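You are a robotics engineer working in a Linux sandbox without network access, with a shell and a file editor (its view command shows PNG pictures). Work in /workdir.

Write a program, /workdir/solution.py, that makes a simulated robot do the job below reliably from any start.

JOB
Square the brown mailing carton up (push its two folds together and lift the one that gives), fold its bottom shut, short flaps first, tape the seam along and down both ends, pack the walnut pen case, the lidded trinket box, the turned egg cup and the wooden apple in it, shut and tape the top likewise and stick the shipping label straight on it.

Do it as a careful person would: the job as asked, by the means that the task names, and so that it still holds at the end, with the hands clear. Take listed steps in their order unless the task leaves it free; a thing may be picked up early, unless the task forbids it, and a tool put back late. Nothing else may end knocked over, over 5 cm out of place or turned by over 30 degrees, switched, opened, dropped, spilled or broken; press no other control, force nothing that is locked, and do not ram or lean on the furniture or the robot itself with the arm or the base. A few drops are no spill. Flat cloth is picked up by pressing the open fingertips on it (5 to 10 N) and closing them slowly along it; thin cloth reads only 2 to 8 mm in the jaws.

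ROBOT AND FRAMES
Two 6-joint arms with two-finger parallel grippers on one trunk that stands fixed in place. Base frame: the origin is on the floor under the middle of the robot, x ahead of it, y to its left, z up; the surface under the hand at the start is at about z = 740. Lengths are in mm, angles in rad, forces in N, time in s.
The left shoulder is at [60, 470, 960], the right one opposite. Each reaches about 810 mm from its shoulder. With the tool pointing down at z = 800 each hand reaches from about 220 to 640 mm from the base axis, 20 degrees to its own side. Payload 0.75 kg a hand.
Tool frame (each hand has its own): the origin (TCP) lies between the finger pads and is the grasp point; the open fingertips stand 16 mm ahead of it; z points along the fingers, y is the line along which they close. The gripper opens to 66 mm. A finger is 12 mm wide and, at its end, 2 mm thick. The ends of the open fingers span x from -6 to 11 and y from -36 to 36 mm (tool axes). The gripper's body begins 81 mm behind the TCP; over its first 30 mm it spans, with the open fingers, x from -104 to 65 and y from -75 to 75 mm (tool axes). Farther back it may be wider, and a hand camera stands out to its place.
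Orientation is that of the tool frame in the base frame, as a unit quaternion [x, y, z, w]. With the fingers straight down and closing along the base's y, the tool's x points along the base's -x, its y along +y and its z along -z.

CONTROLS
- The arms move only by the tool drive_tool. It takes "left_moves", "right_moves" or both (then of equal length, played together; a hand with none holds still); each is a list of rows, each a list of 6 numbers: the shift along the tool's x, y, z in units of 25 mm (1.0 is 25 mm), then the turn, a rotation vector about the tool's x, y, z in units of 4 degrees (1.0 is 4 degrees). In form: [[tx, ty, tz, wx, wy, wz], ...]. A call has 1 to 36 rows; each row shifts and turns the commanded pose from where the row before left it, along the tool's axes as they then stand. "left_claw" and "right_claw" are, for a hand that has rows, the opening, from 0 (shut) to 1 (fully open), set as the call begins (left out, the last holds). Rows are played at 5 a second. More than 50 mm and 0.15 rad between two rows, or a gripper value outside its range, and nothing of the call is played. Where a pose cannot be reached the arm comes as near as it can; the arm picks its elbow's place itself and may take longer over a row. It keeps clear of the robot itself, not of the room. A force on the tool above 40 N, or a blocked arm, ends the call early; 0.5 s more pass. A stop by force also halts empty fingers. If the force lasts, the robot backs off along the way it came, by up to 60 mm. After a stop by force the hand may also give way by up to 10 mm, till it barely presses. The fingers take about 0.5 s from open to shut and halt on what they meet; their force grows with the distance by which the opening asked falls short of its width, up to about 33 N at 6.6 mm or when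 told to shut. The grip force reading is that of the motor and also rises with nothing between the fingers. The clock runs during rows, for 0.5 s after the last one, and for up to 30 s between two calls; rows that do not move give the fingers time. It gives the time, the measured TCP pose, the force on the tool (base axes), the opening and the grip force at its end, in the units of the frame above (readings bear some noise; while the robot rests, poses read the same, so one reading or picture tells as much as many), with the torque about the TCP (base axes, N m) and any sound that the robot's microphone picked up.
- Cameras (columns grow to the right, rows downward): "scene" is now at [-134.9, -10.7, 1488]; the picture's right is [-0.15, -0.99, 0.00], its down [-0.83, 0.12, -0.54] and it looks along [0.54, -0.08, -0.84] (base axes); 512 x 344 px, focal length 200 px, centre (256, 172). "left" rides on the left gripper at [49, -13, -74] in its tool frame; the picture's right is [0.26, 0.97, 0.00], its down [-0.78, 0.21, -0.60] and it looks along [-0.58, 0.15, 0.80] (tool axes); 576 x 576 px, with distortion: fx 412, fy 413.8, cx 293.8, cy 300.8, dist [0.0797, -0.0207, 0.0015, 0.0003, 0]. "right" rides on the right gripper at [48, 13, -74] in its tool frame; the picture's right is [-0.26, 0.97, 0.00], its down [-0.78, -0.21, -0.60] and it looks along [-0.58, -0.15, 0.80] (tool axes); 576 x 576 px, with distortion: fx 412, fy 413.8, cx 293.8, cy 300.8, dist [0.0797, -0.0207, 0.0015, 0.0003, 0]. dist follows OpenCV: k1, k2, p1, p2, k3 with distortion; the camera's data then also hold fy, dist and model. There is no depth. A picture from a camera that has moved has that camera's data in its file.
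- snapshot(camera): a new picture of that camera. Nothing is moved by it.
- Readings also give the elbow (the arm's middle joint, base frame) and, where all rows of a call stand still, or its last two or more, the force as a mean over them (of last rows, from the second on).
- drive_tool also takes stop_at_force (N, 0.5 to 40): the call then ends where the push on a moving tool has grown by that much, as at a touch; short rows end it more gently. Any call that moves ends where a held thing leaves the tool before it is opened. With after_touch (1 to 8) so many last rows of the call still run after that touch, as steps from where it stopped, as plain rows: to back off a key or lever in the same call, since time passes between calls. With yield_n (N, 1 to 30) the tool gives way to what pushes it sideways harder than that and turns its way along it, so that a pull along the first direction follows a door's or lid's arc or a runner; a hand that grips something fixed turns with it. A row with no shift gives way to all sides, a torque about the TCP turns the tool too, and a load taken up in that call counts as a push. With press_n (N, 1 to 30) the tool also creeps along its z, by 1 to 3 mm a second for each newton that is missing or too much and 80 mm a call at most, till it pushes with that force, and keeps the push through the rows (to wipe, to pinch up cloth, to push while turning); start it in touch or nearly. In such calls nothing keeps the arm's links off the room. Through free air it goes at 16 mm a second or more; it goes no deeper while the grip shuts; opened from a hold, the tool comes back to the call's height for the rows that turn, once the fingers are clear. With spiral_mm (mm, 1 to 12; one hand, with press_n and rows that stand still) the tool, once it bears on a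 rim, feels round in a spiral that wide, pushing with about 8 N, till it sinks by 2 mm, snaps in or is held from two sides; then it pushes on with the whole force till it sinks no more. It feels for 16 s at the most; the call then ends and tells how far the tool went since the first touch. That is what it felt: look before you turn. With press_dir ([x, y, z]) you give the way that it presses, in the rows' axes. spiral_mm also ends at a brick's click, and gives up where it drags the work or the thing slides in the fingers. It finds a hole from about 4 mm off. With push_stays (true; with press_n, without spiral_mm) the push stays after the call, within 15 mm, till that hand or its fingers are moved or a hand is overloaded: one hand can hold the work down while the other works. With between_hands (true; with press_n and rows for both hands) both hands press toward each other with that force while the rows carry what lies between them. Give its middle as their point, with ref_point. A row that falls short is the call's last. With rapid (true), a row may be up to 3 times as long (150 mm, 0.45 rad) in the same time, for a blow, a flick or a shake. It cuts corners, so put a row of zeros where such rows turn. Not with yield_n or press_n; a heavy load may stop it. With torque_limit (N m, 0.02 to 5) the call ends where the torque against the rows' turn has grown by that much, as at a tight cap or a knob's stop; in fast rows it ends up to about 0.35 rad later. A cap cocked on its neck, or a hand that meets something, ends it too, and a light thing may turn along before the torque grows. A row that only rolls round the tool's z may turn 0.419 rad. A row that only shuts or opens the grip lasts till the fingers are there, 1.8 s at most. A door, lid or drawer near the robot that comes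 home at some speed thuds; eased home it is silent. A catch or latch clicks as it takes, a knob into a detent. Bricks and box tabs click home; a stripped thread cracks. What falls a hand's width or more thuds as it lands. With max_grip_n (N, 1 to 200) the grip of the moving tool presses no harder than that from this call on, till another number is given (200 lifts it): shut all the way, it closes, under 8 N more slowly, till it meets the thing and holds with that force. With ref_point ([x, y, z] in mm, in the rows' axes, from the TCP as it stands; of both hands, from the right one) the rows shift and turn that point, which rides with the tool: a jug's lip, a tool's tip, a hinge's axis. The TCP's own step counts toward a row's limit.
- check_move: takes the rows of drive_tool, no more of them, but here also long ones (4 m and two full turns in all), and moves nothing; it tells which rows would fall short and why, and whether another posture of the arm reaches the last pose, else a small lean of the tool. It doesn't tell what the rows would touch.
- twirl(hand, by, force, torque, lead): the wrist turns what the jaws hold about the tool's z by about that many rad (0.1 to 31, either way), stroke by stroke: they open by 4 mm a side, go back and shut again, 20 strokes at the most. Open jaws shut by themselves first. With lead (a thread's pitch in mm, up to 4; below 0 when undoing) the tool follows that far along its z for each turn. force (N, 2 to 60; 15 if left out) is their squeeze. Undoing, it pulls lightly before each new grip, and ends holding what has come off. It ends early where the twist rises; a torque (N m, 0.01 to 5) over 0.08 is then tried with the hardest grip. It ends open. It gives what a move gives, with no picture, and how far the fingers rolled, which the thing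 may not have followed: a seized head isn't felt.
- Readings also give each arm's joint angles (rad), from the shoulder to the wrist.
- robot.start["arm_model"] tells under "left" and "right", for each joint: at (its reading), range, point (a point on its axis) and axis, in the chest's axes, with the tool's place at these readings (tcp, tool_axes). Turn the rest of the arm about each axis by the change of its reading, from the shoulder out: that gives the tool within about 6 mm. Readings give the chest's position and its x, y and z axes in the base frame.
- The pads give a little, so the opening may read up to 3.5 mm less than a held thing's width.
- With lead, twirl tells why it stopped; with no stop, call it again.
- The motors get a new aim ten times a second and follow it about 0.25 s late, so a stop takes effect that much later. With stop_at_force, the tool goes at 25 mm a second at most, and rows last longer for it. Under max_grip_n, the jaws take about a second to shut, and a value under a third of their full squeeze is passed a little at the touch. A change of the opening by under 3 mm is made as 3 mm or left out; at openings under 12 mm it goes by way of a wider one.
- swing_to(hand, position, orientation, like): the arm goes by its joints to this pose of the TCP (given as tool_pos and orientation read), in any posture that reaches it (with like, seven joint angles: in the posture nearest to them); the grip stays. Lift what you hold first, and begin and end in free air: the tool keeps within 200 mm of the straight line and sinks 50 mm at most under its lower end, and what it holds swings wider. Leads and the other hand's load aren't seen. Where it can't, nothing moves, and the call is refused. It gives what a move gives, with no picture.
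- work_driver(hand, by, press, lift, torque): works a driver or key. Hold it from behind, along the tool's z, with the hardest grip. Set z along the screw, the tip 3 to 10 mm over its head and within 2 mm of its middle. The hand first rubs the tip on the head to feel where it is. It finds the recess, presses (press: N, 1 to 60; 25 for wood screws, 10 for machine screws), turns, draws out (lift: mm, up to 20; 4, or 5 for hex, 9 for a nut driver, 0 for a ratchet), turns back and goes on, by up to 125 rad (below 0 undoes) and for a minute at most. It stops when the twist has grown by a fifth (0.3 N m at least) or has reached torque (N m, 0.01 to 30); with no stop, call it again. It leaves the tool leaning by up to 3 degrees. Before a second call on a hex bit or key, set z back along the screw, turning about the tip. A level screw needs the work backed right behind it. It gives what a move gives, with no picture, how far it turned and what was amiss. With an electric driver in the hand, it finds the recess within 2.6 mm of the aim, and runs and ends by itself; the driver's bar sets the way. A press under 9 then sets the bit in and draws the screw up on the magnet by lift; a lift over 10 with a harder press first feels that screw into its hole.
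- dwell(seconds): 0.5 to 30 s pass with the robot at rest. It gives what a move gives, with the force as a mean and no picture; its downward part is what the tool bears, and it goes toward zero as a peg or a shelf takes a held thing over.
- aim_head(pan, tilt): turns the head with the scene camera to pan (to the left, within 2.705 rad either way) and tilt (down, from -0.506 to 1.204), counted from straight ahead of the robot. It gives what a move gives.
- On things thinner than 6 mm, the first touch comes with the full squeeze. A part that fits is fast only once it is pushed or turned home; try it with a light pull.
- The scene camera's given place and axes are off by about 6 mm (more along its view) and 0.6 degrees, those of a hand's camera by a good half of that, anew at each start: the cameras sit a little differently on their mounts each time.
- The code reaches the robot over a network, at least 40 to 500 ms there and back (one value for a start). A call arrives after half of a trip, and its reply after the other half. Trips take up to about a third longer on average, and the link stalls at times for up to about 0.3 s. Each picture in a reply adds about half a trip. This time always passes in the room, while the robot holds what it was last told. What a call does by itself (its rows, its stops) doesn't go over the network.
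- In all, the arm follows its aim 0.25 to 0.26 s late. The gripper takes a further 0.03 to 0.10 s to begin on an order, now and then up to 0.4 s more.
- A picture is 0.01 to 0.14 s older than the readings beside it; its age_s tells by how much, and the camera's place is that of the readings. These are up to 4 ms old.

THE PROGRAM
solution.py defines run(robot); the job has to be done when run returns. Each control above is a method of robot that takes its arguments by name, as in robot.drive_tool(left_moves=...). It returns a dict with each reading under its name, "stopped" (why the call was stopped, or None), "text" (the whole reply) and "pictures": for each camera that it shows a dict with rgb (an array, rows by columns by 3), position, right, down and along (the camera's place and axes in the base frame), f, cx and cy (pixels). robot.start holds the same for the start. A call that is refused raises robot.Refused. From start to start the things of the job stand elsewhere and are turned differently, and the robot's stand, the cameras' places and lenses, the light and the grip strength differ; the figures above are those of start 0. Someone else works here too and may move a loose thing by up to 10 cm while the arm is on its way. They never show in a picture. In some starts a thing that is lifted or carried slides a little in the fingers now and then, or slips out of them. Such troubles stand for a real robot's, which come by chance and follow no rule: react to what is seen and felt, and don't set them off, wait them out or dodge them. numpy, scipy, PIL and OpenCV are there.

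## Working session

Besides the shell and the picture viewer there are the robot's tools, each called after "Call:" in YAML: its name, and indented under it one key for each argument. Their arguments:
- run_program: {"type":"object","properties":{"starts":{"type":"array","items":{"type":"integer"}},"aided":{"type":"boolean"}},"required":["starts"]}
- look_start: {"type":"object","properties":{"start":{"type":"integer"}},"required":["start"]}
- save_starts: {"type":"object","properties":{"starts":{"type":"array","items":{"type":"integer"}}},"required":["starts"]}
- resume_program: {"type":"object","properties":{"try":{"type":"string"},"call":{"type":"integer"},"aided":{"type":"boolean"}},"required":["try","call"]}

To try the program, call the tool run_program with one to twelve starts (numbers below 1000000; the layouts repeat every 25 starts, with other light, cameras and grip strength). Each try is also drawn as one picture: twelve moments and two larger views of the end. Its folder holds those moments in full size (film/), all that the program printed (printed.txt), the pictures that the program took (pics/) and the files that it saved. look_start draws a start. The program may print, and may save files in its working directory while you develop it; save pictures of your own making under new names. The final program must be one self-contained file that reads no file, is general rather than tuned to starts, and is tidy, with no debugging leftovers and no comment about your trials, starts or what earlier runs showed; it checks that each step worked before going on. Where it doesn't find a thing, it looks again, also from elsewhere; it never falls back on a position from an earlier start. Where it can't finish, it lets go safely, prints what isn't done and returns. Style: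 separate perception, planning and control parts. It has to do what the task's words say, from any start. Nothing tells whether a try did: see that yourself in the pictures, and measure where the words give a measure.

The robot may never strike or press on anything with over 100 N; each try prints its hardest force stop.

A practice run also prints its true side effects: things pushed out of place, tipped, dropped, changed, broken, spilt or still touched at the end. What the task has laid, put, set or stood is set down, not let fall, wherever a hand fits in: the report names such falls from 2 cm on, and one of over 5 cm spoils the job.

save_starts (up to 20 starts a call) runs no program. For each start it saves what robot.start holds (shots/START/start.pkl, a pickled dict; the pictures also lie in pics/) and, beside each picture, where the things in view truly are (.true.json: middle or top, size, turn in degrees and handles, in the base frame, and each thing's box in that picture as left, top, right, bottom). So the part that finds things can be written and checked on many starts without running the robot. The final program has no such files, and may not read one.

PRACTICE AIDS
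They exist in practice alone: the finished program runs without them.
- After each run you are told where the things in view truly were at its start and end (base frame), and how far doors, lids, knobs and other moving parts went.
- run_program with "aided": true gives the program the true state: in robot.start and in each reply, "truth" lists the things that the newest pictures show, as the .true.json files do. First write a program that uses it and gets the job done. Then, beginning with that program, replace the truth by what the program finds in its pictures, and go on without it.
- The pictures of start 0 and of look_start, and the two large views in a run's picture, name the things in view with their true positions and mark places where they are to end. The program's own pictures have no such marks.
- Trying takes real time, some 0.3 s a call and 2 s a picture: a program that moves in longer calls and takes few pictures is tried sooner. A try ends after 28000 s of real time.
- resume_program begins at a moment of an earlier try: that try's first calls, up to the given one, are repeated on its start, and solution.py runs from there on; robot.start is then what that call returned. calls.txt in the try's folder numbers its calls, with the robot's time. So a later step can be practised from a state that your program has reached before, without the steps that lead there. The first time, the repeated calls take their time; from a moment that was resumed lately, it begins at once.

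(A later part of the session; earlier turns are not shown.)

```bash
cd /workdir && cat src/64_carton.py
```

```text
# ======================================================================================
# The job: working on the carton
# ======================================================================================


def slide(cell, goal):
    """Turns the flat carton as goal is turned, or else shifts it there, with two fingertips on it."""
    body = cell.body
    track_lean(cell)
    start = cell.carton.place
    by = wrap(goal.yaw - start.yaw)
    goal = swung(start, by) if abs(by) > 5 * DEG else Pose(goal.p, start.R)
    way = cell.planner().sliding(start, goal, cell.carton.lean)
    hand = cell.begin(way)
    body.move({hand: way[1]}, 40)
    body.bear_down(hand, 10)
    body.trace({hand: way[2]}, 14, (14, 9), extra=2, press=hand.push)
    body.press({hand: -2 * Z})
    body.move({hand: way[2].backed(60)}, 60, pushes={hand: 0 * Z})
    cell.carton = lying_carton(goal, FLAT_LEAN)


def track_lean(cell):
    """Tracks the lying carton, however far it is opened, and returns its lean in degrees."""
    cell.park()
    shapes = [lying_carton(cell.carton.place, lean * DEG) for lean in (2, 15, 30, 45, 60, 75, 90, 105)]
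    return cell.track(slack=30, shapes=shapes).lean / DEG


def open_out(cell):
    """Pushes the carton's folds together and lifts the right one till the short walls stand at 78
    degrees. Returns with both hands on it."""
    body, left, right = cell.body, cell.left, cell.right
    for look in (True, False):
        place, first = cell.carton.place, min(cell.carton.lean / DEG, 77)
        stop, lift = cell.planner().squaring(cell.carton.place, cell.carton.lean / DEG)
        cell.begin(stop)
        cell.begin(lift)
        if look:
            cell.track(left, right)
    along = place.R[:, 0]

    def raise_fold(leans, push, speed):
        leans = [lean for lean in leans if lean > first - 1]
        if leans:
            diagonal = unit(place.R @ (LONG * X + SHORT * ry(-leans[-1] * DEG)[:, 0]))
            body.move({left: [stop_pose(place, lean) for lean in leans], right: [fold_pose(place, lean) for lean in leans]},
                      speed, rows=4, pushes={left: max(push - 3, 0.8 * push) * along - 8 * Z, right: -push * diagonal})

    def gives():
        for leans, push in (([2], 6), ([2], 13), ([7], 13)):
            raise_fold(leans, push, 20)
        before = right.pose.p
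        for lean, push in ((7, 24), (10, 24), (14, 22), (18, 18), (22, 14), (26, 11), (30, 8)):
            raise_fold([lean], push, 15)
        if first > 8 or 8 < (before - right.pose.p) @ along < 45:
            return True
        raise_fold([22, 14, 7, 2], 6, 30)
        return False

    body.move({left: stop_pose(place, first, 8, 15), right: lift[1].shifted(14 * Z)})
    body.settle(left, right)
    body.move({left: stop_pose(place, first, 8), right: lift[1].shifted(2 * Z)}, 40)
    body.move({left: stop[1], right: lift[1].shifted(-5 * along)}, 20)
    body.settle(right, within=0.6)
    body.press({left: -8 * Z}, 4)
    if not (gives() or gives()):
        body.press({left: 0 * Z, right: 0 * Z}, 5)
        body.move({left: [stop_pose(place, first, 18, 4), stop[0]], right: [lift[1].shifted(8 * along), lift[0]]}, 40)
        raise Failed("neither fold gives")
    raise_fold([35, 40, 45, 50], 5, 40)
    raise_fold([57, 64, 71, 78], 3, 40)


def overfold(cell, last):
    """Goes on from open_out: rolls the right fingers on top of the fold, folds the carton on to
    the lean last (degrees) and lets it spring back."""
    body, left, right, place = cell.body, cell.left, cell.right, cell.carton.place

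    def inward(lean, force):
        return {right: -force * place.R @ ry(-lean * DEG)[:, 0]}

    def arc(start, end, count):
        return [overfold_pose(place, lean) for lean in np.linspace(start, end, count)]

    body.move({right: [fold_pose(place, 76, tilt) for tilt in (-30, -10, 10, 30)]}, 100, pushes=inward(55, 3))
    body.move({right: [fold_pose(place, lean, 30) for lean in (81, 86, 92)]}, 30, pushes=inward(60, 6))
    body.move({right: [fold_pose(place, 92, 30 + 18 * share, share) for share in (0.25, 0.5, 0.75, 1)]}, 60, pushes=inward(82, 9))
    body.press({left: 0 * Z})
    body.move({left: [left.aim.shifted(10 * Z - 8 * place.R[:, 0]), left.retreat(170)]})
    body.move({right: arc(94, 112, 6)}, 30)
    body.move({right: arc(116, last, 7)}, 40, pushes={right: 0 * Z})
    body.wait(8)
    body.move({right: arc(last, 100, 6) + [overfold_pose(place, lean).shifted(up * Z)
                                           for lean, up in ((90, 4), (80, 16), (78, 70))]}, 40)
    cell.carton = lying_carton(place @ Pose([-20, 0, 0]), SQUARE)


def stand_up(cell):
    """Stands the lying carton at the place of work, its near end up."""
    body, hand = cell.body, cell.right
    cell.park()
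    way = cell.planner().standing_up(cell.track())
    cell.begin(way)
    body.move({hand: way[1:3]}, 80)
    body.arrive(hand, way[3], 80)
    body.claw(0, hand)
    if not 0.5 < hand.gap < 9:
        raise Failed("the fingers missed the carton's wall")
    body.move({hand: way[4]}, 60)
    body.move({hand: way[5:-3]})
    body.move({hand: way[-3].shifted(2 * Z)}, 40)
    body.settle(hand)
    body.claw(44, hand)
    cell.carton = way.detail
    body.move({hand: way[-2:]}, 80)
    cell.park()
    cell.track()


def tip_over(cell):
    """Lays the standing carton on its side, its open end toward the robot."""
    body = cell.body
    cell.park()
    ways = {cell.begin(way): way for way in cell.planner().tipping(cell.track())}

    def squeeze(index):
        return {hand: -7 * way.detail[index] for hand, way in ways.items()}

    body.move({hand: way[1].shifted(5 * way.detail[0]) for hand, way in ways.items()}, 60)
    body.settle(*ways)
    body.move({hand: way[1] for hand, way in ways.items()}, 20, rows=8, pushes=squeeze(0))
    body.move({hand: way[2] for hand, way in ways.items()}, 50)
    body.move({hand: way[3:-2] for hand, way in ways.items()}, 70, pushes=squeeze(-1))
    body.move({hand: way[-2] for hand, way in ways.items()}, 30)
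    body.move({hand: way[-2].shifted(3 * way.detail[-1]) for hand, way in ways.items()}, 20, rows=6,
              pushes=dict.fromkeys(ways, 0 * Z))
    cell.carton = cell.carton.placed(TIPPED).over().resting()
    body.move({hand: way[-1] for hand, way in ways.items()}, 60)
    cell.park()
    cell.track()


def spread_flaps(cell):
    """Bends both long flaps out, so that the gripper fits into the carton."""
    body = cell.body
    cell.park()
    ways = {cell.begin(way): way for way in cell.planner().spreading(cell.track(flaps=[0, 2]))}
    body.move({hand: way[1] for hand, way in ways.items()}, 60)
    body.settle(*ways)
    body.trace({hand: way[2:] for hand, way in ways.items()}, most=(6, 10))
    body.move({hand: [way[8], way[6], way[5], way[5].shifted(50 * Z)] for hand, way in ways.items()}, 60,
              pushes=dict.fromkeys(ways, 0 * Z))
    cell.carton = cell.carton.folded(SPREAD)
    cell.park()
    if cell.track(flaps=[0, 2]).flaps[0, ::2].max() > -45 * DEG:
        raise Failed("the flaps don't stay spread")


def raise_flaps(cell):
    """Brings the long flaps upright, and draws the carton back to its place by them."""
    body = cell.body
    cell.park()
    ways = {cell.begin(way): way for way in cell.planner().raising(cell.track(flaps=[0, 2]))}
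    body.move({hand: way[1] for hand, way in ways.items()}, 60)
    body.settle(*ways)
    body.claw(0, *ways)
    if not all(0.5 < hand.gap < 9 for hand in ways):
        raise Failed("the fingers missed a flap")
    shift = at_work(cell.carton).pose @ cell.carton.pose.inverse()
    body.trace({hand: way[2:-1] + [shift @ way[-1]] for hand, way in ways.items()}, most=(6, 8), extra=2)
    body.press(dict.fromkeys(ways, 0 * Z))
    body.claw(30, *ways)
    body.move({hand: hand.retreat(60) for hand in ways})
    cell.carton = at_work(cell.carton)
    cell.carton.flaps[0, ::2] = UPRIGHT * DEG
    cell.park()
    if cell.track(flaps=[0, 2]).flaps[0, ::2].min() < -28 * DEG:
        raise Failed("the flaps don't stay up")


def fold_flaps(cell):
    """Folds the short flaps in, and the long ones so far over them that they keep them down."""
    body, left, right = cell.body, cell.left, cell.right
    cell.park()
    if cell.track(flaps=[0, 2]).flaps[0, 2] > 15 * DEG:    # it keeps the short ones down already
        return pin_flap(cell)
    if has_strayed(cell.carton, 12, 6):
        raise_flaps(cell)
    carton = cell.carton
    shut, spread = cell.planner().folding_short(carton)
    cell.begin(spread)
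    cell.begin(shut)
    body.settle(left, right)
    body.trace({left: shut.poses, right: spread.poses}, astray=12)
    body.trace({right: [tip_at(carton.pose([0, -22, z]), spread[-1].R) for z in (47, 34)]}, 5)
    body.move({left: [left.aim.backed(25), left.retreat(100)]}, pushes={left: 0 * Z})
    cell.carton.flaps[0, 1::2] = 98 * DEG

    pinch = cell.planner().pinching_long(cell.track())
    cell.begin(pinch)
    body.arrive(left, pinch[1], 60)
    body.claw(0, left)
    if not 0.5 < left.gap < 9:
        raise Failed("the fingers missed the long flap")
    body.trace({left: pinch[2:-2]}, most=(6, 8))
    body.move({right: right.aim.shifted(110 * Z)}, pushes={right: 0 * Z})
    cell.carton.flaps[0, 1:] = np.array([88, 62, 88]) * DEG

    push = cell.planner().pushing_long(cell.track(), -55, 24)
    cell.begin(push)
    body.trace({right: push[1:], left: [left.aim] * len(push[1:])}, 8, (12, 9))
    body.move({right: push[-2:3:-1] + [push[4].backed(60)]}, pushes={right: 0 * Z})
    cell.carton.flaps[0, 0] = 40 * DEG
    pin_flap(cell)
    body.move({left: pinch[-2]}, 60, pushes={left: 0 * Z})
    body.claw(16, left)
    body.move({left: pinch[-1]}, 60)
    cell.carton.flaps[0, 2] = 25 * DEG


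def pin_flap(cell):
    """Presses the right hand's long flap down near its far end, which keeps the carton from sliding."""
    body, hand = cell.body, cell.right
    way = cell.planner().pushing_long(cell.track(), 68, 44)
    cell.begin(way)
    body.trace({hand: way[1:]}, 10, (6, 8))
    body.press({hand: -13 * Z})
    if (hand.pose.p - way[-1].p)[2] > 7:
        raise Failed("the long flap doesn't go down")
    cell.carton.flaps[0, 0] = SQUARE


def hold_shut(cell):
    """Presses both long flaps down with the left hand, and leaves it there. A carton that has strayed
    is drawn back to its place with both hands meanwhile."""
    body, left, right = cell.body, cell.left, cell.right
    if not right.push.any():
        cell.park()
        cell.carton = cell.carton.folded(np.array([40, 88, 40, 88]))
        pin_flap(cell)
    carton = cell.track()
    way = cell.planner().holding_shut(carton)
    cell.begin(way)
    body.trace({left: way[1:]}, 9, (6, 12))
    body.press({left: -12 * Z})
    if (left.pose.p - way[-1].p)[2] > 7:
        raise Failed("the flaps don't go down")
    cell.carton = Carton(carton.pose, SQUARE, carton.flaps).folded(90)
    if has_strayed(carton, 25, 8):
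        home = at_work(cell.carton)
        shift = home.pose @ carton.pose.inverse()
        body.trace({hand: shift @ hand.aim for hand in (left, right)}, 10, (9, 0), extra=2, press=-10 * Z)
        body.press({hand: -12 * Z for hand in (left, right)})
        cell.carton = home
    outward = cell.carton.pose.R[:, 0]
    body.move({right: [right.aim.shifted(22 * Z + 4 * outward), right.aim.shifted(70 * Z + 50 * outward)]}, 60,
              pushes={right: 0 * Z})
    cell.park(right)
    cell.track(slack=24)
```

View /workdir/runs/074_start5/film.png

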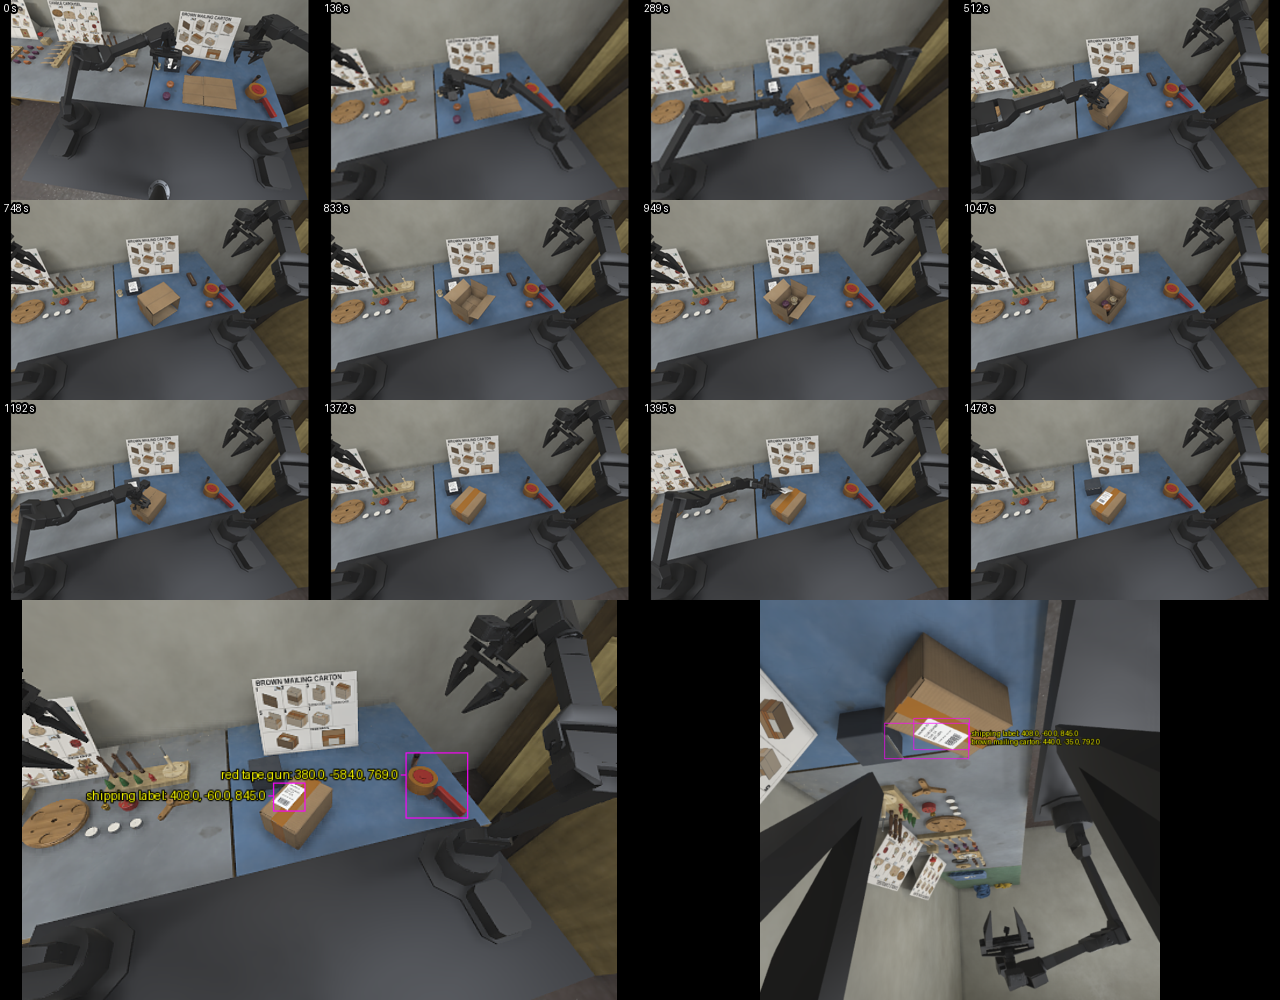

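```bash
cd /workdir && cat tools/lg.sh; grep -n "STEP" runs/074_start0/log.txt | head -40; tools/lg.sh 074_0 750 846 | cut -c1-220 | head -90
```

```text
#!/bin/sh
# lg.sh run_start from to [all]: log lines between two calls
awk -v a=$2 -v b=$3 '$1>=a && $1<=b' /workdir/runs/$(echo $1 | sed 's/_/_start/')*/log.txt | { if [ -z "$4" ]; then grep -v 'stops so far' | grep -v '^[0-9]* t[0-9]' | grep -v '^[0-9]* snap \(left\|right\)' | grep -v 'SIGHT .* None True'; else grep -- "$4"; fi; } | sed 's/array//g; s/  */ /g' | cut -c1-${W:-200}
1:0 STEP 0 look round t0
51:43 STEP 1 make room t100
274:193 STEP 2 square the carton up t336
333:243 STEP 3 stand it bottom up t429
362:268 STEP 4 fold the bottom shut t465
464:361 STEP 5 tape the bottom t592
615:486 STEP 6 tip the carton over t820
645:513 STEP 7 stand it upright t872
669:533 STEP 8 spread the flaps t905
713:574 STEP 9 pack the pen case t968
779:618 STEP 10 pack the trinket box t1035
813:644 STEP 11 pack the egg cup t1080
848:671 STEP 12 pack the apple t1126
883:699 STEP 13 raise the flaps t1168
926:737 STEP 14 fold the top shut t1228
776 snap scene btf=-16 bw=90 fbf=90 ftf=-16 lbf=90 ltf=100 lw=90 rtf=97 rw=90
776 TRACK fold_flaps:2619<attempt:3018 [385.8 -80.2 792.2] yaw -48.3 lean 90.0 [-16. 98. -18. 98.] err [1.7 2.4 0.2] spread 1.1 yaw -1.1 0.1s
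776 WAY pinch the long flap room 13 cost 3 left
799 snap scene btf=-16 bw=90 fbf=90 ftf=62 lbf=90 ltf=88 lw=90 rbf=90 rtf=88 rw=90
799 TRACK fold_flaps:2629<attempt:3018 [392.3 -73.4 792.2] yaw -48.0 lean 90.0 [-16. 88. 62. 88.] err [ 1.5 3.1 -0. ] spread 1.5 yaw -0.8 0.1s
799 WAY fold the long flap room 38 cost 0 right
815 STOP stopped in row 2 (right hand): the force on the tool passed its limit at 40 N (the readings are from after the stop); the commanded pose is now the measured one
815 PRINT Trouble with the step 'fold the top shut': a move was stopped (stopped in row 2 (right hand): the force on the tool passed its limit at 40 N (the readings are from after the stop); the comma
815 at attempt:3018 > <lambda>:2946 > fold_flaps:2631 > trace:1942 > follow:1876
815 PRINT failed at call 815
830 snap scene 
832 TRACK fold_flaps:2605<attempt:3018 [371.4 -77.9 792.2] yaw -32.6 lean 90.0 [10. 88. 11. 88.] err [1.3 0.8 0.2] spread 0.0 yaw -0.4 2.3s
833 snap scene 
835 TRACK raise_flaps:2583<fold_flaps:2608 [371.4 -78. 792.2] yaw -32.6 lean 90.0 [10. 88. 11. 88.] err [1.3 0.7 0.2] spread 0.0 yaw -0.3 2.2s
835 WAY raise the flaps room 42 cost 0 left
835 WAY raise the flaps room 43 cost 0 right
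844 PRINT Trouble with the step 'fold the top shut': the left arm can't pass [399. 19. 901.].
844 at attempt:3018 > <lambda>:2946 > fold_flaps:2608 > raise_flaps:2590 > trace:1935 > straight_paths:927
844 PRINT failed at call 844
```

```bash
cd /workdir && cat src/44_poses.py
```

```text
# ======================================================================================
# Planning: where the tool stands against the things (angles in degrees)
# ======================================================================================

WORK = Pose([366, -75, TABLE], rz(-48 * DEG))                    # where both hands reach the carton's bottom
PACKING = Pose([388, -83, TABLE], WORK.R)                        # and its top
TIPPED = Pose([390, -130, TABLE], rz(-68 * DEG) @ rx(-SQUARE))   # where it lies while it is turned over
PARKED = {"left": np.array([0.11, -0.22, 1.5, 0.62, 1.78, -1.48]),       # out of the way, watching the carton
          "right": np.array([-0.4, -0.26, 1.53, 0.57, 2.0, -1.85])}
SIGNS = (1, -1)
SPREAD = np.array([-68, 0, -68, 0])                              # the flaps while the carton is packed
UPRIGHT = -9                                                     # the long ones before they are folded
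UPRIGHT_GRIPS, ALL_GRIPS = (0, 8, 14, 20, 28), (0, 10, 20, 30, 40, 50)    # tilts of the tool

# The places in the carton, from its floor's middle. The gripper only fits in near the middle,
# so the last two items stand on the pen case.
SLOTS = {"pen case": (0, -9, 0), "trinket box": (0, 43, 0), "egg cup": (36, -9, 26), "apple": (-34, -9, 26)}


def open_carton():
    """The carton as it stands to be packed."""
    return Carton(WORK).folded(90).over().placed(PACKING).resting()


def at_work(carton):
    """The carton as it should stand for the work on its upper end."""
    return carton.placed(PACKING if carton.flaps[1, 0] > 1 else WORK).resting()


def has_strayed(carton, distance, angle):
    return np.any(np.array(at_work(carton).pose.apart(carton.pose)) > [distance, angle * DEG])


def slot(carton, name):
    """An item's place in the carton, as a list of goals (cost, pose)."""
    return [(0, carton.pose @ Pose(np.add(SLOTS[name], FLOOR * Z)))]


def tip_at(point, R, x=3.8, y=0.0, z=FINGERTIP):
    """The tool pose with orientation R whose spot (x, y, z) lies at point."""
    return Pose(point - R @ [x, y, z], R)


def edge_at(point, R, depth, sign=-1):
    """As tip_at, for the fingers' edge that faces sign * x, depth behind the tips."""
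    return tip_at(point, R, 3.8 + sign * (4.6 + 0.36 * depth), z=FINGERTIP - depth)


def swung(place, by):
    """The flat carton's place once it has been turned by its right end."""
    return place.turned(by * Z, place(45 * X))


def stop_pose(place, lean, out=2, height=2):
    """The shut fingers on the table, as a stop for the left fold. They tilt away as the wall rises."""
    R = place.R @ ry(-np.interp(lean, [45, 76], [30, 44]) * DEG) @ axes(-Z, -Y)
    return tip_at(place([-LONG / 2 - 1 - out, -36, height]), R, y=-2)


def fold_pose(place, lean, tilt=None, rolled=0.0):
    """The open fingers' edges on the right fold, the tool tilted over the carton by tilt. Rolled (up
    to 1), only the near finger bears on it, and more steeply from above."""
    tilt = np.interp(lean, [10, 60, 78], [-10, -25, -30]) if tilt is None else tilt
    fold = [LONG / 2 + 1 + SHORT * np.cos(lean * DEG), 10 * rolled - 44, 4.3 + SHORT * np.sin(lean * DEG)]
    depth = np.interp(lean, [2, 60], [7, 12]) + 10 * rolled
    R = place.R @ ry(-tilt * DEG) @ axes(-Z, X) @ rz(48 * rolled * DEG)
    return tip_at(place(fold), R, -0.8 - 0.38 * depth, 34 + 10 * rolled, FINGERTIP - depth)


def overfold_pose(place, lean):
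    """The same beyond square, so steeply that the carton folds rather than slides."""
    return fold_pose(place, lean, np.interp(lean, [115, 142], [48, 40]), 1)


def tips_on_flap(carton, k, angle, spot, R, face=-1, y=0.0):
    """The fingertips on a flap's outer (face -1) or inner face, at spot (along, from the crease)."""
    flap = carton.flap(k, 0, angle * DEG)
    normal = face * flap.R[:, 1]
    room = CARD / 2 + 4.6 * abs(normal @ R[:, 0]) + (0 if y else 2 * abs(normal @ R[:, 1]))
    return tip_at(flap([spot[0], 0, spot[1]]) + room * normal, R, y=y)


def flap_stroke(carton, k, along, stages, toward, y=0.0):
    """Poses that fold a flap in by its outer face, from stages (angle, distance from the crease,
    lean of the tool). toward is the way of the tool's x in the crease's frame."""
    return [tips_on_flap(carton, k, angle, (along, distance),
                         carton.hinge(k).R @ rx(lean * DEG) @ axes(-Z, toward), y=y)
            for angle, distance, lean in stages]


def flap_spread(carton, k, angle, along):
    """The shut fingers that push a flap out: their edge on its free edge, later their tips on its face."""
    R = carton.hinge(k).R @ rx(np.interp(-angle, [0, 49, 75, 120], [20, 42, 42, 24]) * DEG) @ axes(-Z, Y)
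    if angle < -62:
        return tips_on_flap(carton, k, angle, (along, 50), R, 1)
    return edge_at(carton.flap(k, 0, angle * DEG)([along, CARD / 2, FLAP]), R, 21)


def flap_pinch(carton, k, angle, spot, side, sign):
    """The tips on both faces of a flap, coming from its free edge (side 0) or its +x end (90)."""
    z = ry(side * DEG) @ -Z
    return carton.flap(k, 0, angle * DEG) @ tip_at([spot[0], 0, spot[1]], axes(z, sign * np.cross(Y, z)))


def carry_path(carton, goal, lifts):
    """The carton's poses on its way to goal, its lowest corner lifts above the table meanwhile."""
    corners = carton.placed(Pose()).boxes().reshape(-1, 3)
    between = [carton.pose.toward(goal.pose, share) for share in np.linspace(0, 1, len(lifts))]
    return ([carton.pose] + [pose.shifted(Z * (TABLE + lift - pose(corners)[:, 2].min()))
                             for pose, lift in zip(between, lifts)] + [goal.pose])


def drawn_back(pose, stages, axis):
    """The pose drawn back and leant about its fingertips, for each of stages (distance, lean)."""
    return [pose.backed(back).turned(axis * lean * DEG, pose.backed(back)(FINGERTIP * Z)) for back, lean in stages]


GUN_GRIP = tip_at(np.array([-40, -17, 13]), axes(-Z, X))     # the tool in the gun's frame


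def gun_lift(pose, pull, swerve):
    """The lying gun's poses as it is lifted. So that it doesn't twist in the fingers, it is first
    rolled up on edge on its nose, which meanwhile slides nearer by pull and swerves to the right."""
    nose, stages = Pose([150, -62, 0]), ((0, 0, 0), (8, 6, 0), (13, 30, 0.5), (18, 58, 1))
    raised = [pose @ Pose(np.array([-pull, -swerve, 2]) * share) @ nose
              @ Pose(R=rz(-share * swerve / 190) @ ry(pitch * DEG) @ rx(roll * DEG)) @ nose.inverse()
              for pitch, roll, share in stages]
    return raised + [raised[-1].shifted(55 * Z)]


def roller_pose(carton, x, z, rise):
    """The gun's pose with its roller at (x, 0, z) of the carton, its handle rise above the carton's -x."""
    R = carton.pose.R @ ry(rise * DEG) @ axes(-Y, X)
    return Pose(carton.pose([x, 0, z]) - R @ ROLLER, R)


def near_wall_rise(lowest, z):
    """The handle's rise with the roller at z, such that the hand is no lower than at the tape's end."""
    return max(lowest - 0.37 * (z - 2), 12)


def label_grip(side, sign):
    """The tool in the label's frame: its tips on the end that hangs over the feeder, coming from that side."""
    return tip_at(np.array([-30 - abs(side) / 15, 0, 0]), rz(side * DEG) @ axes(X, sign * Y))


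def label_pinch(pose, grip):
    """That grip on the label on its feeder, with the tool tilted up from the table."""
    return pose @ grip.turned(28 * DEG * Y, grip([3.8, 0, FINGERTIP])).shifted(FEEDER_TOP * Z)


def label_descent(pose, grip):
    """The tool's poses that bring the label's far end down first, then the rest, to pose."""
    length = 50 - grip([3.8, 0, FINGERTIP])[0]
    return [pose @ tip_at(np.array([50 - length * np.cos(a), 0, 2 + length * np.sin(a)]), ry(25 * DEG) @ grip.R)
            for a in np.linspace(40, 3 + 2.5 * (length - 80), 5) * DEG]


def label_presses(pose, places):
    """Options (cost, poses, detail) for the fingertips to come down on the label at these places along it."""
    return [(0, [pose @ tip_at(np.array([x, 0, z]), ry(15 * DEG) @ axes(-Z, sign * X))
                 for x, z in [(places[0], 30), *itertools.product(places, [0])]], pose) for sign in SIGNS]


def alike(pose, symmetry):
    """The poses in which a thing stands just as in this one."""
    return [pose @ Pose(R=rz(a)) for a in np.arange(0, 2 * np.pi - 1e-6, symmetry or 15 * DEG)]


def grips(thing, tilts):
    """(cost, the tool's pose in the thing's frame) for the ways to hold an item, cheapest first."""
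    options = [(0.12 * tilt + 0.12 * abs(along) + (sign < 0) * 0.1,
                tip_at(np.array([along, 0, thing.hold]), ry(sign * tilt * DEG) @ axes(-Z, X),
                       z=FINGERTIP - thing.depth))
               for tilt in tilts for sign in SIGNS[:1 + (tilt > 0)]
               for along in ((0, 25, -25) if thing.symmetry else (0,))]
    return sorted(options, key=lambda option: option[0])
```

```bash
cd /workdir && cat tools/mv.sh; W=230 tools/mv.sh 074_0 797 816; tools/lg.sh 074_2 780 830 | cut -c1-200;  W=230 tools/mv.sh 074_2 795 829; cat tools/snaps.py
```

```text
#!/bin/sh
# mv.sh run_start from to: all log lines, compact
awk -v a=$2 -v b=$3 '$1>=a && $1<=b' /workdir/runs/$(echo $1 | sed 's/_/_start/')*/log.txt | grep -v 'stops so far' | grep -v '^[0-9]* snap \(left\|right\)' | sed -E 's/<[a-z_]+:[0-9]+//; s/ t[0-9]+ / /; s/array//g; s/ +/ /g; s/\[ /[/g; s/ \]/]/g; s/ push \[-?0. -?0. -?0.\]//g; s/(-?[0-9]+)\.[0-9]?/\1/g; s/ \|/|/g' | cut -c1-${W:-190}
797 trace:1942| l [333 -3 872] lag [3 2 -0] F [-2 -5 8] push [1 5 -8] gap 2
798 fold_flaps:2626| r [371 -93 950] lag [2 -1 2] F [0 0 -2] gap 66
799 snap scene btf=-16 bw=90 fbf=90 ftf=62 lbf=90 ltf=88 lw=90 rbf=90 rtf=88 rw=90
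799 TRACK fold_flaps:2629 [392 -73 792] yaw -48 lean 90 [-16 88 62 88] err [1 3 -0] spread 1 yaw -0 0s
799 WAY fold the long flap room 38 cost 0 right
800 begin:2048| r [265 -111 899] lag [2 -0 -1] F [-1 -2 1] gap 24
801 trace:1942| r [271 -108 902] lag [0 0 -0] F [0 -4 0] push [0 -0 -0] gap 24| l [340 1 872] lag [-3 -2 0] F [-1 -2 7] push [0 5 -8] gap 2
802 trace:1942| r [275 -103 904] lag [1 1 0] F [-2 -3 -1] push [1 0 -1] gap 24| l [340 1 871] lag [-3 -2 0] F [-1 -1 7] push [0 5 -8] gap 2
803 trace:1942| r [282 -98 906] lag [1 0 0] F [-2 -3 0] push [2 1 -1] gap 24| l [340 1 871] lag [-3 -2 0] F [-1 -2 8] push [-0 4 -8] gap 2
804 trace:1942| r [289 -93 908] lag [-0 1 -0] F [-2 -4 0] push [2 1 -0] gap 24| l [340 1 871] lag [-3 -2 0] F [0 -1 8] push [-0 4 -7] gap 2
805 trace:1942| r [295 -87 907] lag [-0 0 0] F [-3 -5 0] push [2 2 -0] gap 24| l [340 1 871] lag [-3 -2 0] F [-1 1 9] push [-1 3 -7] gap 2
806 trace:1942| r [299 -81 905] lag [1 -0 1] F [-3 -4 1] push [2 2 -0] gap 24| l [340 1 871] lag [-3 -2 0] F [0 2 8] push [-1 3 -7] gap 2
807 trace:1942| r [306 -76 903] lag [0 -0 0] F [-4 -5 -1] push [3 3 0] gap 24| l [340 1 871] lag [-3 -2 1] F [0 2 7] push [-2 2 -6] gap 2
808 trace:1942| r [310 -72 900] lag [1 0 -0] F [-5 -5 1] push [3 2 0] gap 24| l [340 1 871] lag [-3 -2 1] F [-1 2 7] push [-2 2 -6] gap 2
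809 trace:1942| r [315 -67 895] lag [1 0 0] F [-5 -5 2] push [4 3 0] gap 24| l [340 1 871] lag [-3 -1 1] F [1 5 7] push [-3 2 -5] gap 2
810 trace:1942| r [321 -62 891] lag [0 -0 -0] F [-4 -5 1] push [4 3 0] gap 24| l [340 1 871] lag [-3 -1 1] F [2 2 6] push [-3 1 -4] gap 2
811 trace:1942| r [326 -58 886] lag [-0 -0 -0] F [-4 -5 2] push [4 3 -0] gap 24| l [339 1 871] lag [-2 -1 1] F [2 2 5] push [-4 1 -4] gap 2
812 trace:1942| r [330 -54 882] lag [-0 -0 -1] F [-4 -5 4] push [4 3 -0] gap 24| l [339 0 871] lag [-2 -1 1] F [2 4 5] push [-4 1 -3] gap 2
813 trace:1942| r [332 -53 883] lag [0 0 -7] F [-9 -13 14] push [4 3 -1] gap 24| l [340 1 870] lag [-3 -2 1] F [3 4 4] push [-5 1 -3] gap 2
814 trace:1942| r [334 -51 883] lag [0 0 -13] F [-13 -19 23] push [4 3 -5] gap 24| l [341 2 870] lag [-4 -2 1] F [4 6 2] push [-6 0 -2] gap 2
815 STOP stopped in row 2 (right hand): the force on the tool passed its limit at 40 N (the readings are from after the stop); the commanded pose is now the measured one
815 trace:1942| r [336 -50 883] lag [0 0 0] F [-3 -2 6] gap 24| l [342 3 870] lag [0 0 0] F [0 0 0] gap 2
815 PRINT Trouble with the step 'fold the top shut': a move was stopped (stopped in row 2 (right hand): the force on the tool passed its limit at 40 N (the readings are from after the stop); the commanded pose is now the measured 
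815 at attempt:3018 > <lambda>:2946 > fold_flaps:2631 > trace:1942 > follow:1876
815 PRINT failed at call 815
816 release:2312| r [337 -48 886] lag [-0 -2 -2] F [0 -2 0] gap 24
795 snap scene btf=-16 bw=89 fbf=90 ftf=62 ltf=87 lw=91 rbf=90 rtf=88 rw=91
795 TRACK fold_flaps:2629<attempt:3018 [380.3 -79.7 792.2] yaw -47.9 lean 90.0 [-14. 88. 62. 88.] err [-2.6 4.1 0.2] spread 1.8 yaw 0.4 0.1s
795 WAY fold the long flap room 44 cost 0 right
816 snap scene btf=16 bw=89 fbf=90 ftf=63 ltf=87 lw=91 rbf=90 rtf=88 rw=91
816 TRACK pin_flap:2644<fold_flaps:2634 [389.6 -77.8 792.2] yaw -46.5 lean 90.0 [40. 88. 62. 88.] err [-0.6 1.6 0.2] spread 1.5 yaw 0.8 0.1s
816 WAY fold the long flap room 27 cost 0 right
828 PRINT Trouble with the step 'fold the top shut': the long flap doesn't go down.
828 at attempt:3018 > <lambda>:2946 > fold_flaps:2634 > pin_flap:2649
828 PRINT failed at call 828
795 snap scene btf=-16 bw=89 fbf=90 ftf=62 ltf=87 lw=91 rbf=90 rtf=88 rw=91
795 TRACK fold_flaps:2629 [380 -79 792] yaw -47 lean 90 [-14 88 62 88] err [-2 4 0] spread 1 yaw 0 0s
795 WAY fold the long flap room 44 cost 0 right
796 begin:2048| r [253 -118 900] lag [2 0 -1] F [-2 -3 1] gap 24
797 settle:1961| r [257 -117 899] lag [-0 -0 -0] F [-1 -2 1] gap 24
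798 trace:1942| r [261 -113 901] lag [-0 0 1] F [0 -3 0] push [-0 -0 -0] gap 24| l [331 -3 872] lag [1 1 0] F [-3 -1 8] push [-0 3 -6] gap 2
799 trace:1942| r [265 -108 904] lag [1 0 1] F [-2 -3 0] push [-0 0 0] gap 24| l [331 -4 871] lag [1 1 0] F [-3 0 6] push [-0 4 -6] gap 2
800 trace:1942| r [272 -104 906] lag [-0 1 0] F [-3 -3 0] push [0 0 1] gap 24| l [333 -3 871] lag [0 0 0] F [-2 0 8] push [0 4 -6] gap 2
801 trace:1942| r [277 -97 908] lag [0 -0 -0] F [-3 -4 0] push [0 1 2] gap 24| l [333 -2 871] lag [-0 -0 0] F [-2 2 8] push [0 4 -5] gap 2
802 trace:1942| r [283 -92 907] lag [1 0 -0] F [-3 -4 0] push [0 1 1] gap 24| l [334 -2 871] lag [-0 -0 0] F [-1 2 8] push [0 4 -5] gap 2
803 trace:1942| r [289 -87 907] lag [0 -0 -0] F [-3 -4 0] push [1 1 1] gap 24| l [335 -1 871] lag [-2 -1 0] F [-2 2 8] push [-0 4 -5] gap 2
804 trace:1942| r [295 -81 904] lag [0 -0 -1] F [-4 -4 1] push [1 1 1] gap 24| l [335 -1 871] lag [-2 -1 0] F [-2 1 6] push [-0 4 -4] gap 2
805 trace:1942| r [299 -77 900] lag [1 -0 -0] F [-3 -3 1] push [1 1 0] gap 24| l [334 -2 871] lag [-1 -0 0] F [-1 -1 7] push [-0 3 -4] gap 2
806 trace:1942| r [305 -72 895] lag [0 -0 -0] F [-3 -4 1] push [2 1 0] gap 24| l [334 -2 871] lag [-1 -0 0] F [0 -1 6] push [-1 3 -4] gap 2
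807 trace:1942| r [309 -68 890] lag [-0 -0 -0] F [-4 -4 2] push [2 1 0] gap 24| l [335 -2 871] lag [-1 -0 0] F [1 0 6] push [-1 3 -3] gap 2
808 trace:1942| r [315 -65 886] lag [-0 -0 -1] F [-4 -3 2] push [1 1 0] gap 24| l [334 -2 871] lag [-1 -0 0] F [2 -2 4] push [-2 3 -3] gap 2
809 trace:1942| r [318 -61 882] lag [-0 -0 -2] F [-3 -3 3] push [1 0 -0] gap 24| l [334 -2 871] lag [-1 -0 0] F [0 1 5] push [-2 3 -3] gap 2
810 trace:1942| r [321 -58 878] lag [-0 -0 -3] F [-4 -3 6] push [1 0 -1] gap 24| l [334 -2 871] lag [-1 -0 0] F [1 2 4] push [-2 3 -2] gap 2
811 trace:1942| r [323 -57 880] lag [0 0 -9] F [-8 -11 17] push [1 0 -3] gap 24| l [335 -2 871] lag [-2 -0 0] F [-1 2 5] push [-3 3 -2] gap 2
812 trace:1942| r [325 -56 879] lag [-1 0 -16] F [-10 -15 26] push [1 0 -9] gap 24| l [336 -0 871] lag [-3 -2 1] F [1 5 3] push [-3 4 -2] gap 2
813 trace:1942| r [326 -56 879] lag [-1 0 -20] F [-12 -19 30] push [0 0 -9] gap 24| l [336 -0 870] lag [-3 -2 1] F [0 6 4] push [-4 3 -1] gap 2
814 trace:1942| r [326 -56 879] lag [-1 0 -20] F [-11 -19 29] push [0 0 -9] gap 24| l [336 -0 870] lag [-3 -2 1] F [2 6 4] push [-4 3 -1] gap 2
815 fold_flaps:2632| r [272 -103 951] lag [1 0 -1] F [1 4 -1] gap 24
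816 snap scene btf=16 bw=89 fbf=90 ftf=63 ltf=87 lw=91 rbf=90 rtf=88 rw=91
816 TRACK pin_flap:2644 [389 -77 792] yaw -46 lean 90 [40 88 62 88] err [-0 1 0] spread 1 yaw 0 0s
816 WAY fold the long flap room 27 cost 0 right
817 begin:2048| r [384 -175 912] lag [1 0 1] F [0 1 1] gap 44
818 trace:1942| r [393 -167 911] lag [-0 -0 -0] F [-3 -3 0] push [1 0 0] gap 44
819 trace:1942| r [399 -162 907] lag [-0 0 -1] F [-2 -3 2] push [0 0 0] gap 44
820 trace:1942| r [404 -158 901] lag [0 0 -1] F [-2 -2 3] push [0 0 -0] gap 44
821 trace:1942| r [409 -153 895] lag [0 1 -1] F [-2 -4 2] push [0 0 -1] gap 44
822 trace:1942| r [414 -149 889] lag [-0 0 -1] F [-2 -3 3] push [1 1 -2] gap 44
823 trace:1942| r [418 -145 883] lag [-0 0 -0] F [-3 -3 3] push [1 1 -2] gap 44
824 trace:1942| r [420 -142 882] lag [-0 0 -4] F [-6 -8 9] push [1 1 -3] gap 44
825 trace:1942| r [425 -139 881] lag [-1 0 -12] F [-8 -10 20] push [1 2 -6] gap 44
826 trace:1942| r [426 -138 880] lag [-2 -0 -21] F [-8 -9 29] push [0 1 -8] gap 44
827 trace:1942| r [426 -138 880] lag [-2 -0 -21] F [-8 -10 28] push [-0 0 -8] gap 44
828 pin_flap:2647| r [426 -138 880] lag [-2 -0 -20] F [-7 -9 32] push [-0 -0 -13] gap 44
828 PRINT Trouble with the step 'fold the top shut': the long flap doesn't go down.
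828 at attempt:3018 > <lambda>:2946 > fold_flaps:2634 > pin_flap:2649
828 PRINT failed at call 828
829 release:2312| r [426 -138 880] lag [-2 -0 -20] F [-8 -10 26] gap 44
"""snaps.py scale cols run:call ... -> tmp/m.png"""
import sys
A=sys.argv[1:]
exec(open('/workdir/tools/rp.py').read())
ims=[];C={}
for a in A[2:]:
    r,n=a.split(':'); R=C.setdefault(r,None) or records(r); C[r]=R
    name,a,rep=R[int(n)]
    im=unpacked(rep)['pictures'][a['camera']]['rgb'][...,::-1]
    if a['camera']=='scene': im=cv2.resize(im[40:232,160:352],(576,576))
    im=np.ascontiguousarray((255*(im/255.)**.8).astype(np.uint8)); cv2.putText(im,r+':'+n,(4,24),0,.8,(255,255,255),2); ims.append(im)
out(ims,int(A[1]),float(A[0]))
```

```bash
cd /workdir && cat src/50_control.py
```

```text
# ======================================================================================
# Control
# ======================================================================================

MOST_GIVE = 6.6 * DEG    # with a joint much farther from its command, the robot takes the arm for blocked


class Hand:
    """What one arm has been told, and what it has read."""

    def __init__(self, name):
        self.name, self.arm = name, Arm(name)
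        self.motor = self.read = self.force = self.gap = None
        self.sent = None             # the commanded pose, as the robot counts it
        self.goal = None             # the joint angles wanted, as motor readings
        self.sense = np.zeros(6)     # the way each joint moved last
        self.trim = np.zeros(6)      # correction learnt at the present goal
        self.bias = np.zeros(6)      # the part of such corrections that holds everywhere
        self.push = np.zeros(3)      # force that the tool is to exert
        self.point = np.zeros(3)     # where on the tool it does so
        self.load = None             # weight (N) of what it carries, and its place on the tool
        self.held = None             # the name of the thing that it holds, and its pose on the tool

    @property
    def q(self):
        return self.goal + self.arm.offsets

    @property
    def aim(self):
        return self.arm.tool(self.q)

    @property
    def pose(self):
        return self.arm.tool(self.motor + self.arm.offsets)

    @property
    def carried(self):
        return THINGS[self.held[0]].blocks_at(self.held[1]) if self.held else []

    def balls(self, carried=()):
        return arm_balls(self.arm, self.motor + self.arm.offsets, hand_balls(self.gap, carried))

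    def restart(self):
        """Takes the measured pose for the commanded one, as the robot does after a stop."""
        self.sent, self.goal = self.read, self.motor.copy()
        self.sense, self.trim, self.push = np.zeros(6), self.bias, np.zeros(3)

    @property
    def lag(self):
        return self.aim(self.point) - self.pose(self.point)

    def retreat(self, by, rise=0):
        """The pose that far back along the fingers and higher by rise, or as nearly so as the arm reaches."""
        poses = (self.aim.backed(back * by).shifted(up * by * Z)
                 for back, up in ((1, rise / by), (1, 0), (0.7, 0), (0.4, 0.4), (0, 0.7), (0.4, 0), (0, 0.3)))
        return next((pose for pose in poses if self.arm.spare(self.arm.joints(pose, self.q)) > 0), self.aim)

    def lean_in(self, sideways, upright, press=None):
        """Adds the push that makes up for the tool's lag, up to the given forces. Along press,
        if that is given, the push is just that."""
        free = np.eye(3) if press is None else np.eye(3) - np.outer(unit(press), unit(press))
        values, ways = np.linalg.eigh(self.arm.stiffness(self.q, self.aim(self.point)))
        stiffness = ways * np.minimum(values, 0.8) @ ways.T
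        push = free @ (self.push + 0.8 * stiffness @ free @ self.lag)
        push[:2] *= min(1, sideways / (np.linalg.norm(push[:2]) + 1e-9))
        push[2] = np.clip(push[2], -upright, upright)
        self.push = push if press is None else push + press

    def row(self, q, push=None):
        """The row that leads to true joint angles q, ahead of friction, push and load."""
        goal = q - self.arm.offsets
        step = goal - self.goal
        self.sense = np.clip(self.sense + step / (0.15 * DEG), -1, 1)
        self.trim = self.bias + (self.trim - self.bias) * np.exp(-np.abs(step) / (6 * DEG))
        self.goal, tool = goal, self.arm.tool(q)
        if push is not None:
            self.push = np.array(push, float)
        torques = self.arm.torques(q, self.push, tool(self.point))
        if self.load is not None:
            torques += self.arm.torques(q, Z * self.load[0], tool(self.load[1]))
        ahead, give = self.trim - self.arm.friction_lag(q, self.sense), torques / JOINT_STIFFNESS
        share = np.min((MOST_GIVE - ahead * np.sign(give)) / np.maximum(np.abs(give), 1e-6))
        command = goal + ahead + min(share, 1) * give
        target = self.arm.tool(np.clip(command, *(JOINT_RANGE + [0.01, -0.01]).T))
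        distance, angle = self.sent.apart(target)
        target = self.sent.toward(target, min(1, 49 / max(distance, 1e-6), 0.147 / max(angle, 1e-6)))
        change, self.sent = self.sent.inverse() @ target, target
        return [*map(float, change.p / 25), *map(float, turn_vector(change.R) / (4 * DEG))]


class Body:
    """Moves the arms along true poses. Raises Failed where the robot stops them."""

    def __init__(self, robot):
        self.robot, self.sounds = robot, ""
        self.hands = {name: Hand(name) for name in HANDS}
        self.left, self.right = self.hands["left"], self.hands["right"]
        self.take(robot.start)
        for hand in self.hands.values():
            hand.restart()

    def take(self, reply):
        self.reply = reply
        self.sounds += reply.get("heard") or ""
        for name, hand in self.hands.items():
            hand.read = Pose(reply[f"{name}_tool_pos"],
                             Rotation.from_quat(reply[f"{name}_orientation"]).as_matrix())
            rough = np.delete(np.array(reply[f"{name}_joint angles"], float), 2)
            fine = hand.arm.joints(hand.read, rough)
            agree = fine is not None and np.max(np.abs(fine - rough)) < 0.008
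            hand.motor = fine if agree else rough
            hand.force = np.array(reply[f"{name}_force"], float)
            hand.gap = reply[f"{name}_finger_gap"]

    def follow(self, paths, claws=None, pushes=None, **options):
        """Plays joint paths ({hand: one set of angles a row}) together. pushes gives, for a
        hand, the force to exert at each row."""
        count = max(len(path) for path in paths.values())
        for first in range(0, count, 36):
            call = dict(options)
            for hand, path in paths.items():
                force = (pushes or {}).get(hand, [None])
                call[f"{hand.name}_moves"] = [
                    hand.row(path[min(k, len(path) - 1)], force[min(k, len(force) - 1)])
                    for k in range(first, min(first + 36, count))]
                if claws and hand in claws:
                    call[f"{hand.name}_claw"] = float(np.clip(claws[hand] / FULL_GAP, 0, 1))
            self.take(self.robot.drive_tool(**call))
            if self.reply["stopped"] or "out of reach" in self.reply["text"]:
                for hand in paths:
                    hand.restart()
                raise Failed(f"a move was stopped ({self.reply['stopped'] or 'out of reach'})")

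    def travel(self, hand, corners, speed=170.0, gap=None):
        """Goes through sets of joint angles. Rows can't lead through a straight wrist, so that
        stretch is made by the joints."""
        legs = [[corners[0]]]
        for a, b in zip(corners, corners[1:]):
            if a[4] * b[4] < 0:
                before, after = np.clip((a[4] + np.sign(a[4]) * np.array([-0.2, 0.2])) / (a[4] - b[4]), 0, 1)
                legs[-1].append(a + (b - a) * before)
                legs.append([a + (b - a) * after])
            legs[-1].append(b)
        for leg in legs:
            if leg is not legs[0]:
                self.swing(hand, leg[0])
            self.follow({hand: joint_path(hand.arm, leg, speed)}, None if gap is None else {hand: gap})

    def swing(self, hand, q):
        goal = q - hand.arm.offsets
        target = hand.arm.tool(goal)
        self.take(self.robot.swing_to(
            hand=hand.name, position=target.p.tolist(), like=np.insert(goal, 2, 0.0).tolist(),
            orientation=Rotation.from_matrix(target.R).as_quat().tolist()))
        sense = np.sign(goal - hand.goal)
        hand.restart()
        if self.reply["stopped"] or np.max(np.abs(hand.motor - goal)) > 0.2:
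            raise Failed(f"the {hand.name} arm did not swing through")
        hand.sent, hand.goal, hand.sense = target, goal, sense

    def move(self, goals, speed=120.0, pushes=None, rows=1, **options):
        """Moves hands straight to poses ({hand: pose, or a list of poses}), together."""
        ways = {hand: [hand.aim] + (way if isinstance(way, list) else [way])
                for hand, way in goals.items()}
        paths = straight_paths({hand: (hand.arm, hand.q, way) for hand, way in ways.items()}, speed, rows)
        ramps = {hand: np.linspace(hand.push, force, len(paths[hand]) + 1)[1:]
                 for hand, force in (pushes or {}).items()}
        self.follow(paths, pushes=ramps, **options)

    def press(self, pushes, rows=3):
        """Changes the forces that hands exert ({hand: force}) where they stand."""
        self.move({hand: hand.aim for hand in pushes}, pushes=pushes, rows=rows)

    def bear_down(self, hand, force):
        """Presses down with a hand that nearly touches, till it reads that much more force."""
        free = hand.force[2]
        for _ in range(7):
            missing = force - (hand.force[2] - free)
            if missing < 0.25 * force:
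                return
            self.press({hand: hand.push - missing * Z})
        raise Failed("the fingers find nothing to press on")

    def trace(self, goals, step=9.0, most=(12, 12), extra=1, gaps=None, press=None, astray=np.inf):
        """As move, but step by step, pushing as hard as it takes to stay on the way, within
        most (sideways and upright, N), and with the force press if that is given. extra more
        steps are spent at the end. gaps gives a hand's openings along the way. It gives up where
        a hand lags by more than astray."""
        ways = {hand: (hand.arm, hand.q, [hand.aim] + (way if isinstance(way, list) else [way]))
                for hand, way in goals.items()}
        paths = straight_paths(ways, step / (2 * ROW_TIME), spin=0.06)
        count = len(next(iter(paths.values())))
        for k in range(0, count + 2 * extra, 2):
            for hand in goals:
                hand.lean_in(*most, press)
            claws = {hand: np.interp((k + 2) / count, np.linspace(0, 1, len(each)), each)
                     for hand, each in (gaps or {}).items()}
            self.follow({hand: path[k:k + 2] or path[-1:] for hand, path in paths.items()}, claws)
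            if any(np.linalg.norm(hand.lag * [0.6, 0.6, 1]) > astray for hand in goals):
                raise Failed("a hand is held up")

    def settle(self, *hands, within=1.2):
        """Corrects the command until the free-moving hands read where they should be."""
        for attempt in range(4):
            if attempt > 1 and any(np.linalg.norm(hand.lag) > 9 for hand in hands):
                raise Failed("a hand is held up")
            off = [hand for hand in hands if np.any(np.array(hand.pose.apart(hand.aim))
                                                    > [within, 0.6 * within * DEG])]
            if not off:
                break
            for hand in off:
                miss = hand.goal - hand.motor
                clear = np.abs(miss) > 0.08 * DEG
                gain = np.where(miss * hand.sense < 0, 0.4, 0.8) * clear    # less where a joint turns back
                hand.sense = np.where(clear, np.sign(miss), hand.sense)
                hand.trim = np.clip(hand.trim + gain * miss, -3 * DEG, 3 * DEG)
            self.follow({hand: [hand.q] for hand in off})
        for hand in hands:
            hand.bias = np.clip(0.8 * hand.bias + 0.2 * hand.trim, -1.5 * DEG, 1.5 * DEG)

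    def arrive(self, hand, pose, speed):
        """Moves a hand the last stretch to pose, on which its fingers are to meet nothing."""
        self.move({hand: pose}, speed)
        if hand.lag @ pose.R[:, 2] > 8:
            raise Failed("the fingers have met something")
        self.settle(hand)

    def claw(self, gap, *hands):
        self.follow({hand: [hand.q] * 4 for hand in hands}, dict.fromkeys(hands, gap))

    def wait(self, seconds):
        self.take(self.robot.dwell(seconds=seconds))

    def aim_head(self, pan, tilt):
        self.take(self.robot.aim_head(pan=pan, tilt=tilt))


class Eyes:
    """Takes pictures, corrected for what is known of each camera, with the robot masked out."""

    def __init__(self, body):
        self.body, self.gains, self.head_error = body, {}, Pose()

    def view(self, hand=None):
        """A view from a hand's camera, or from the head's."""
        name = hand.name if hand else "scene"
        picture = self.body.robot.snapshot(camera=name)["pictures"][name]
        view = View(picture, hand and hand.name, hand and hand.motor.copy(), self.gains.get(name, 1.0))
        if hand:
            motor = hand.arm.joints(view.pose @ CAMERA_MOUNT[name].inverse(), hand.motor)
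            if motor is not None and np.max(np.abs(motor - hand.motor)) < 0.03:
                view.motor = motor
            view.pose = camera_pose(hand.arm, view.motor)
            view.hide_fingers(view.pose @ hand.arm.mount.inverse(), hand.gap)
        else:
            view.pose = view.pose @ self.head_error
        for other in self.body.hands.values():
            if other is not hand:
                view.hide(other.balls())
        return view
```

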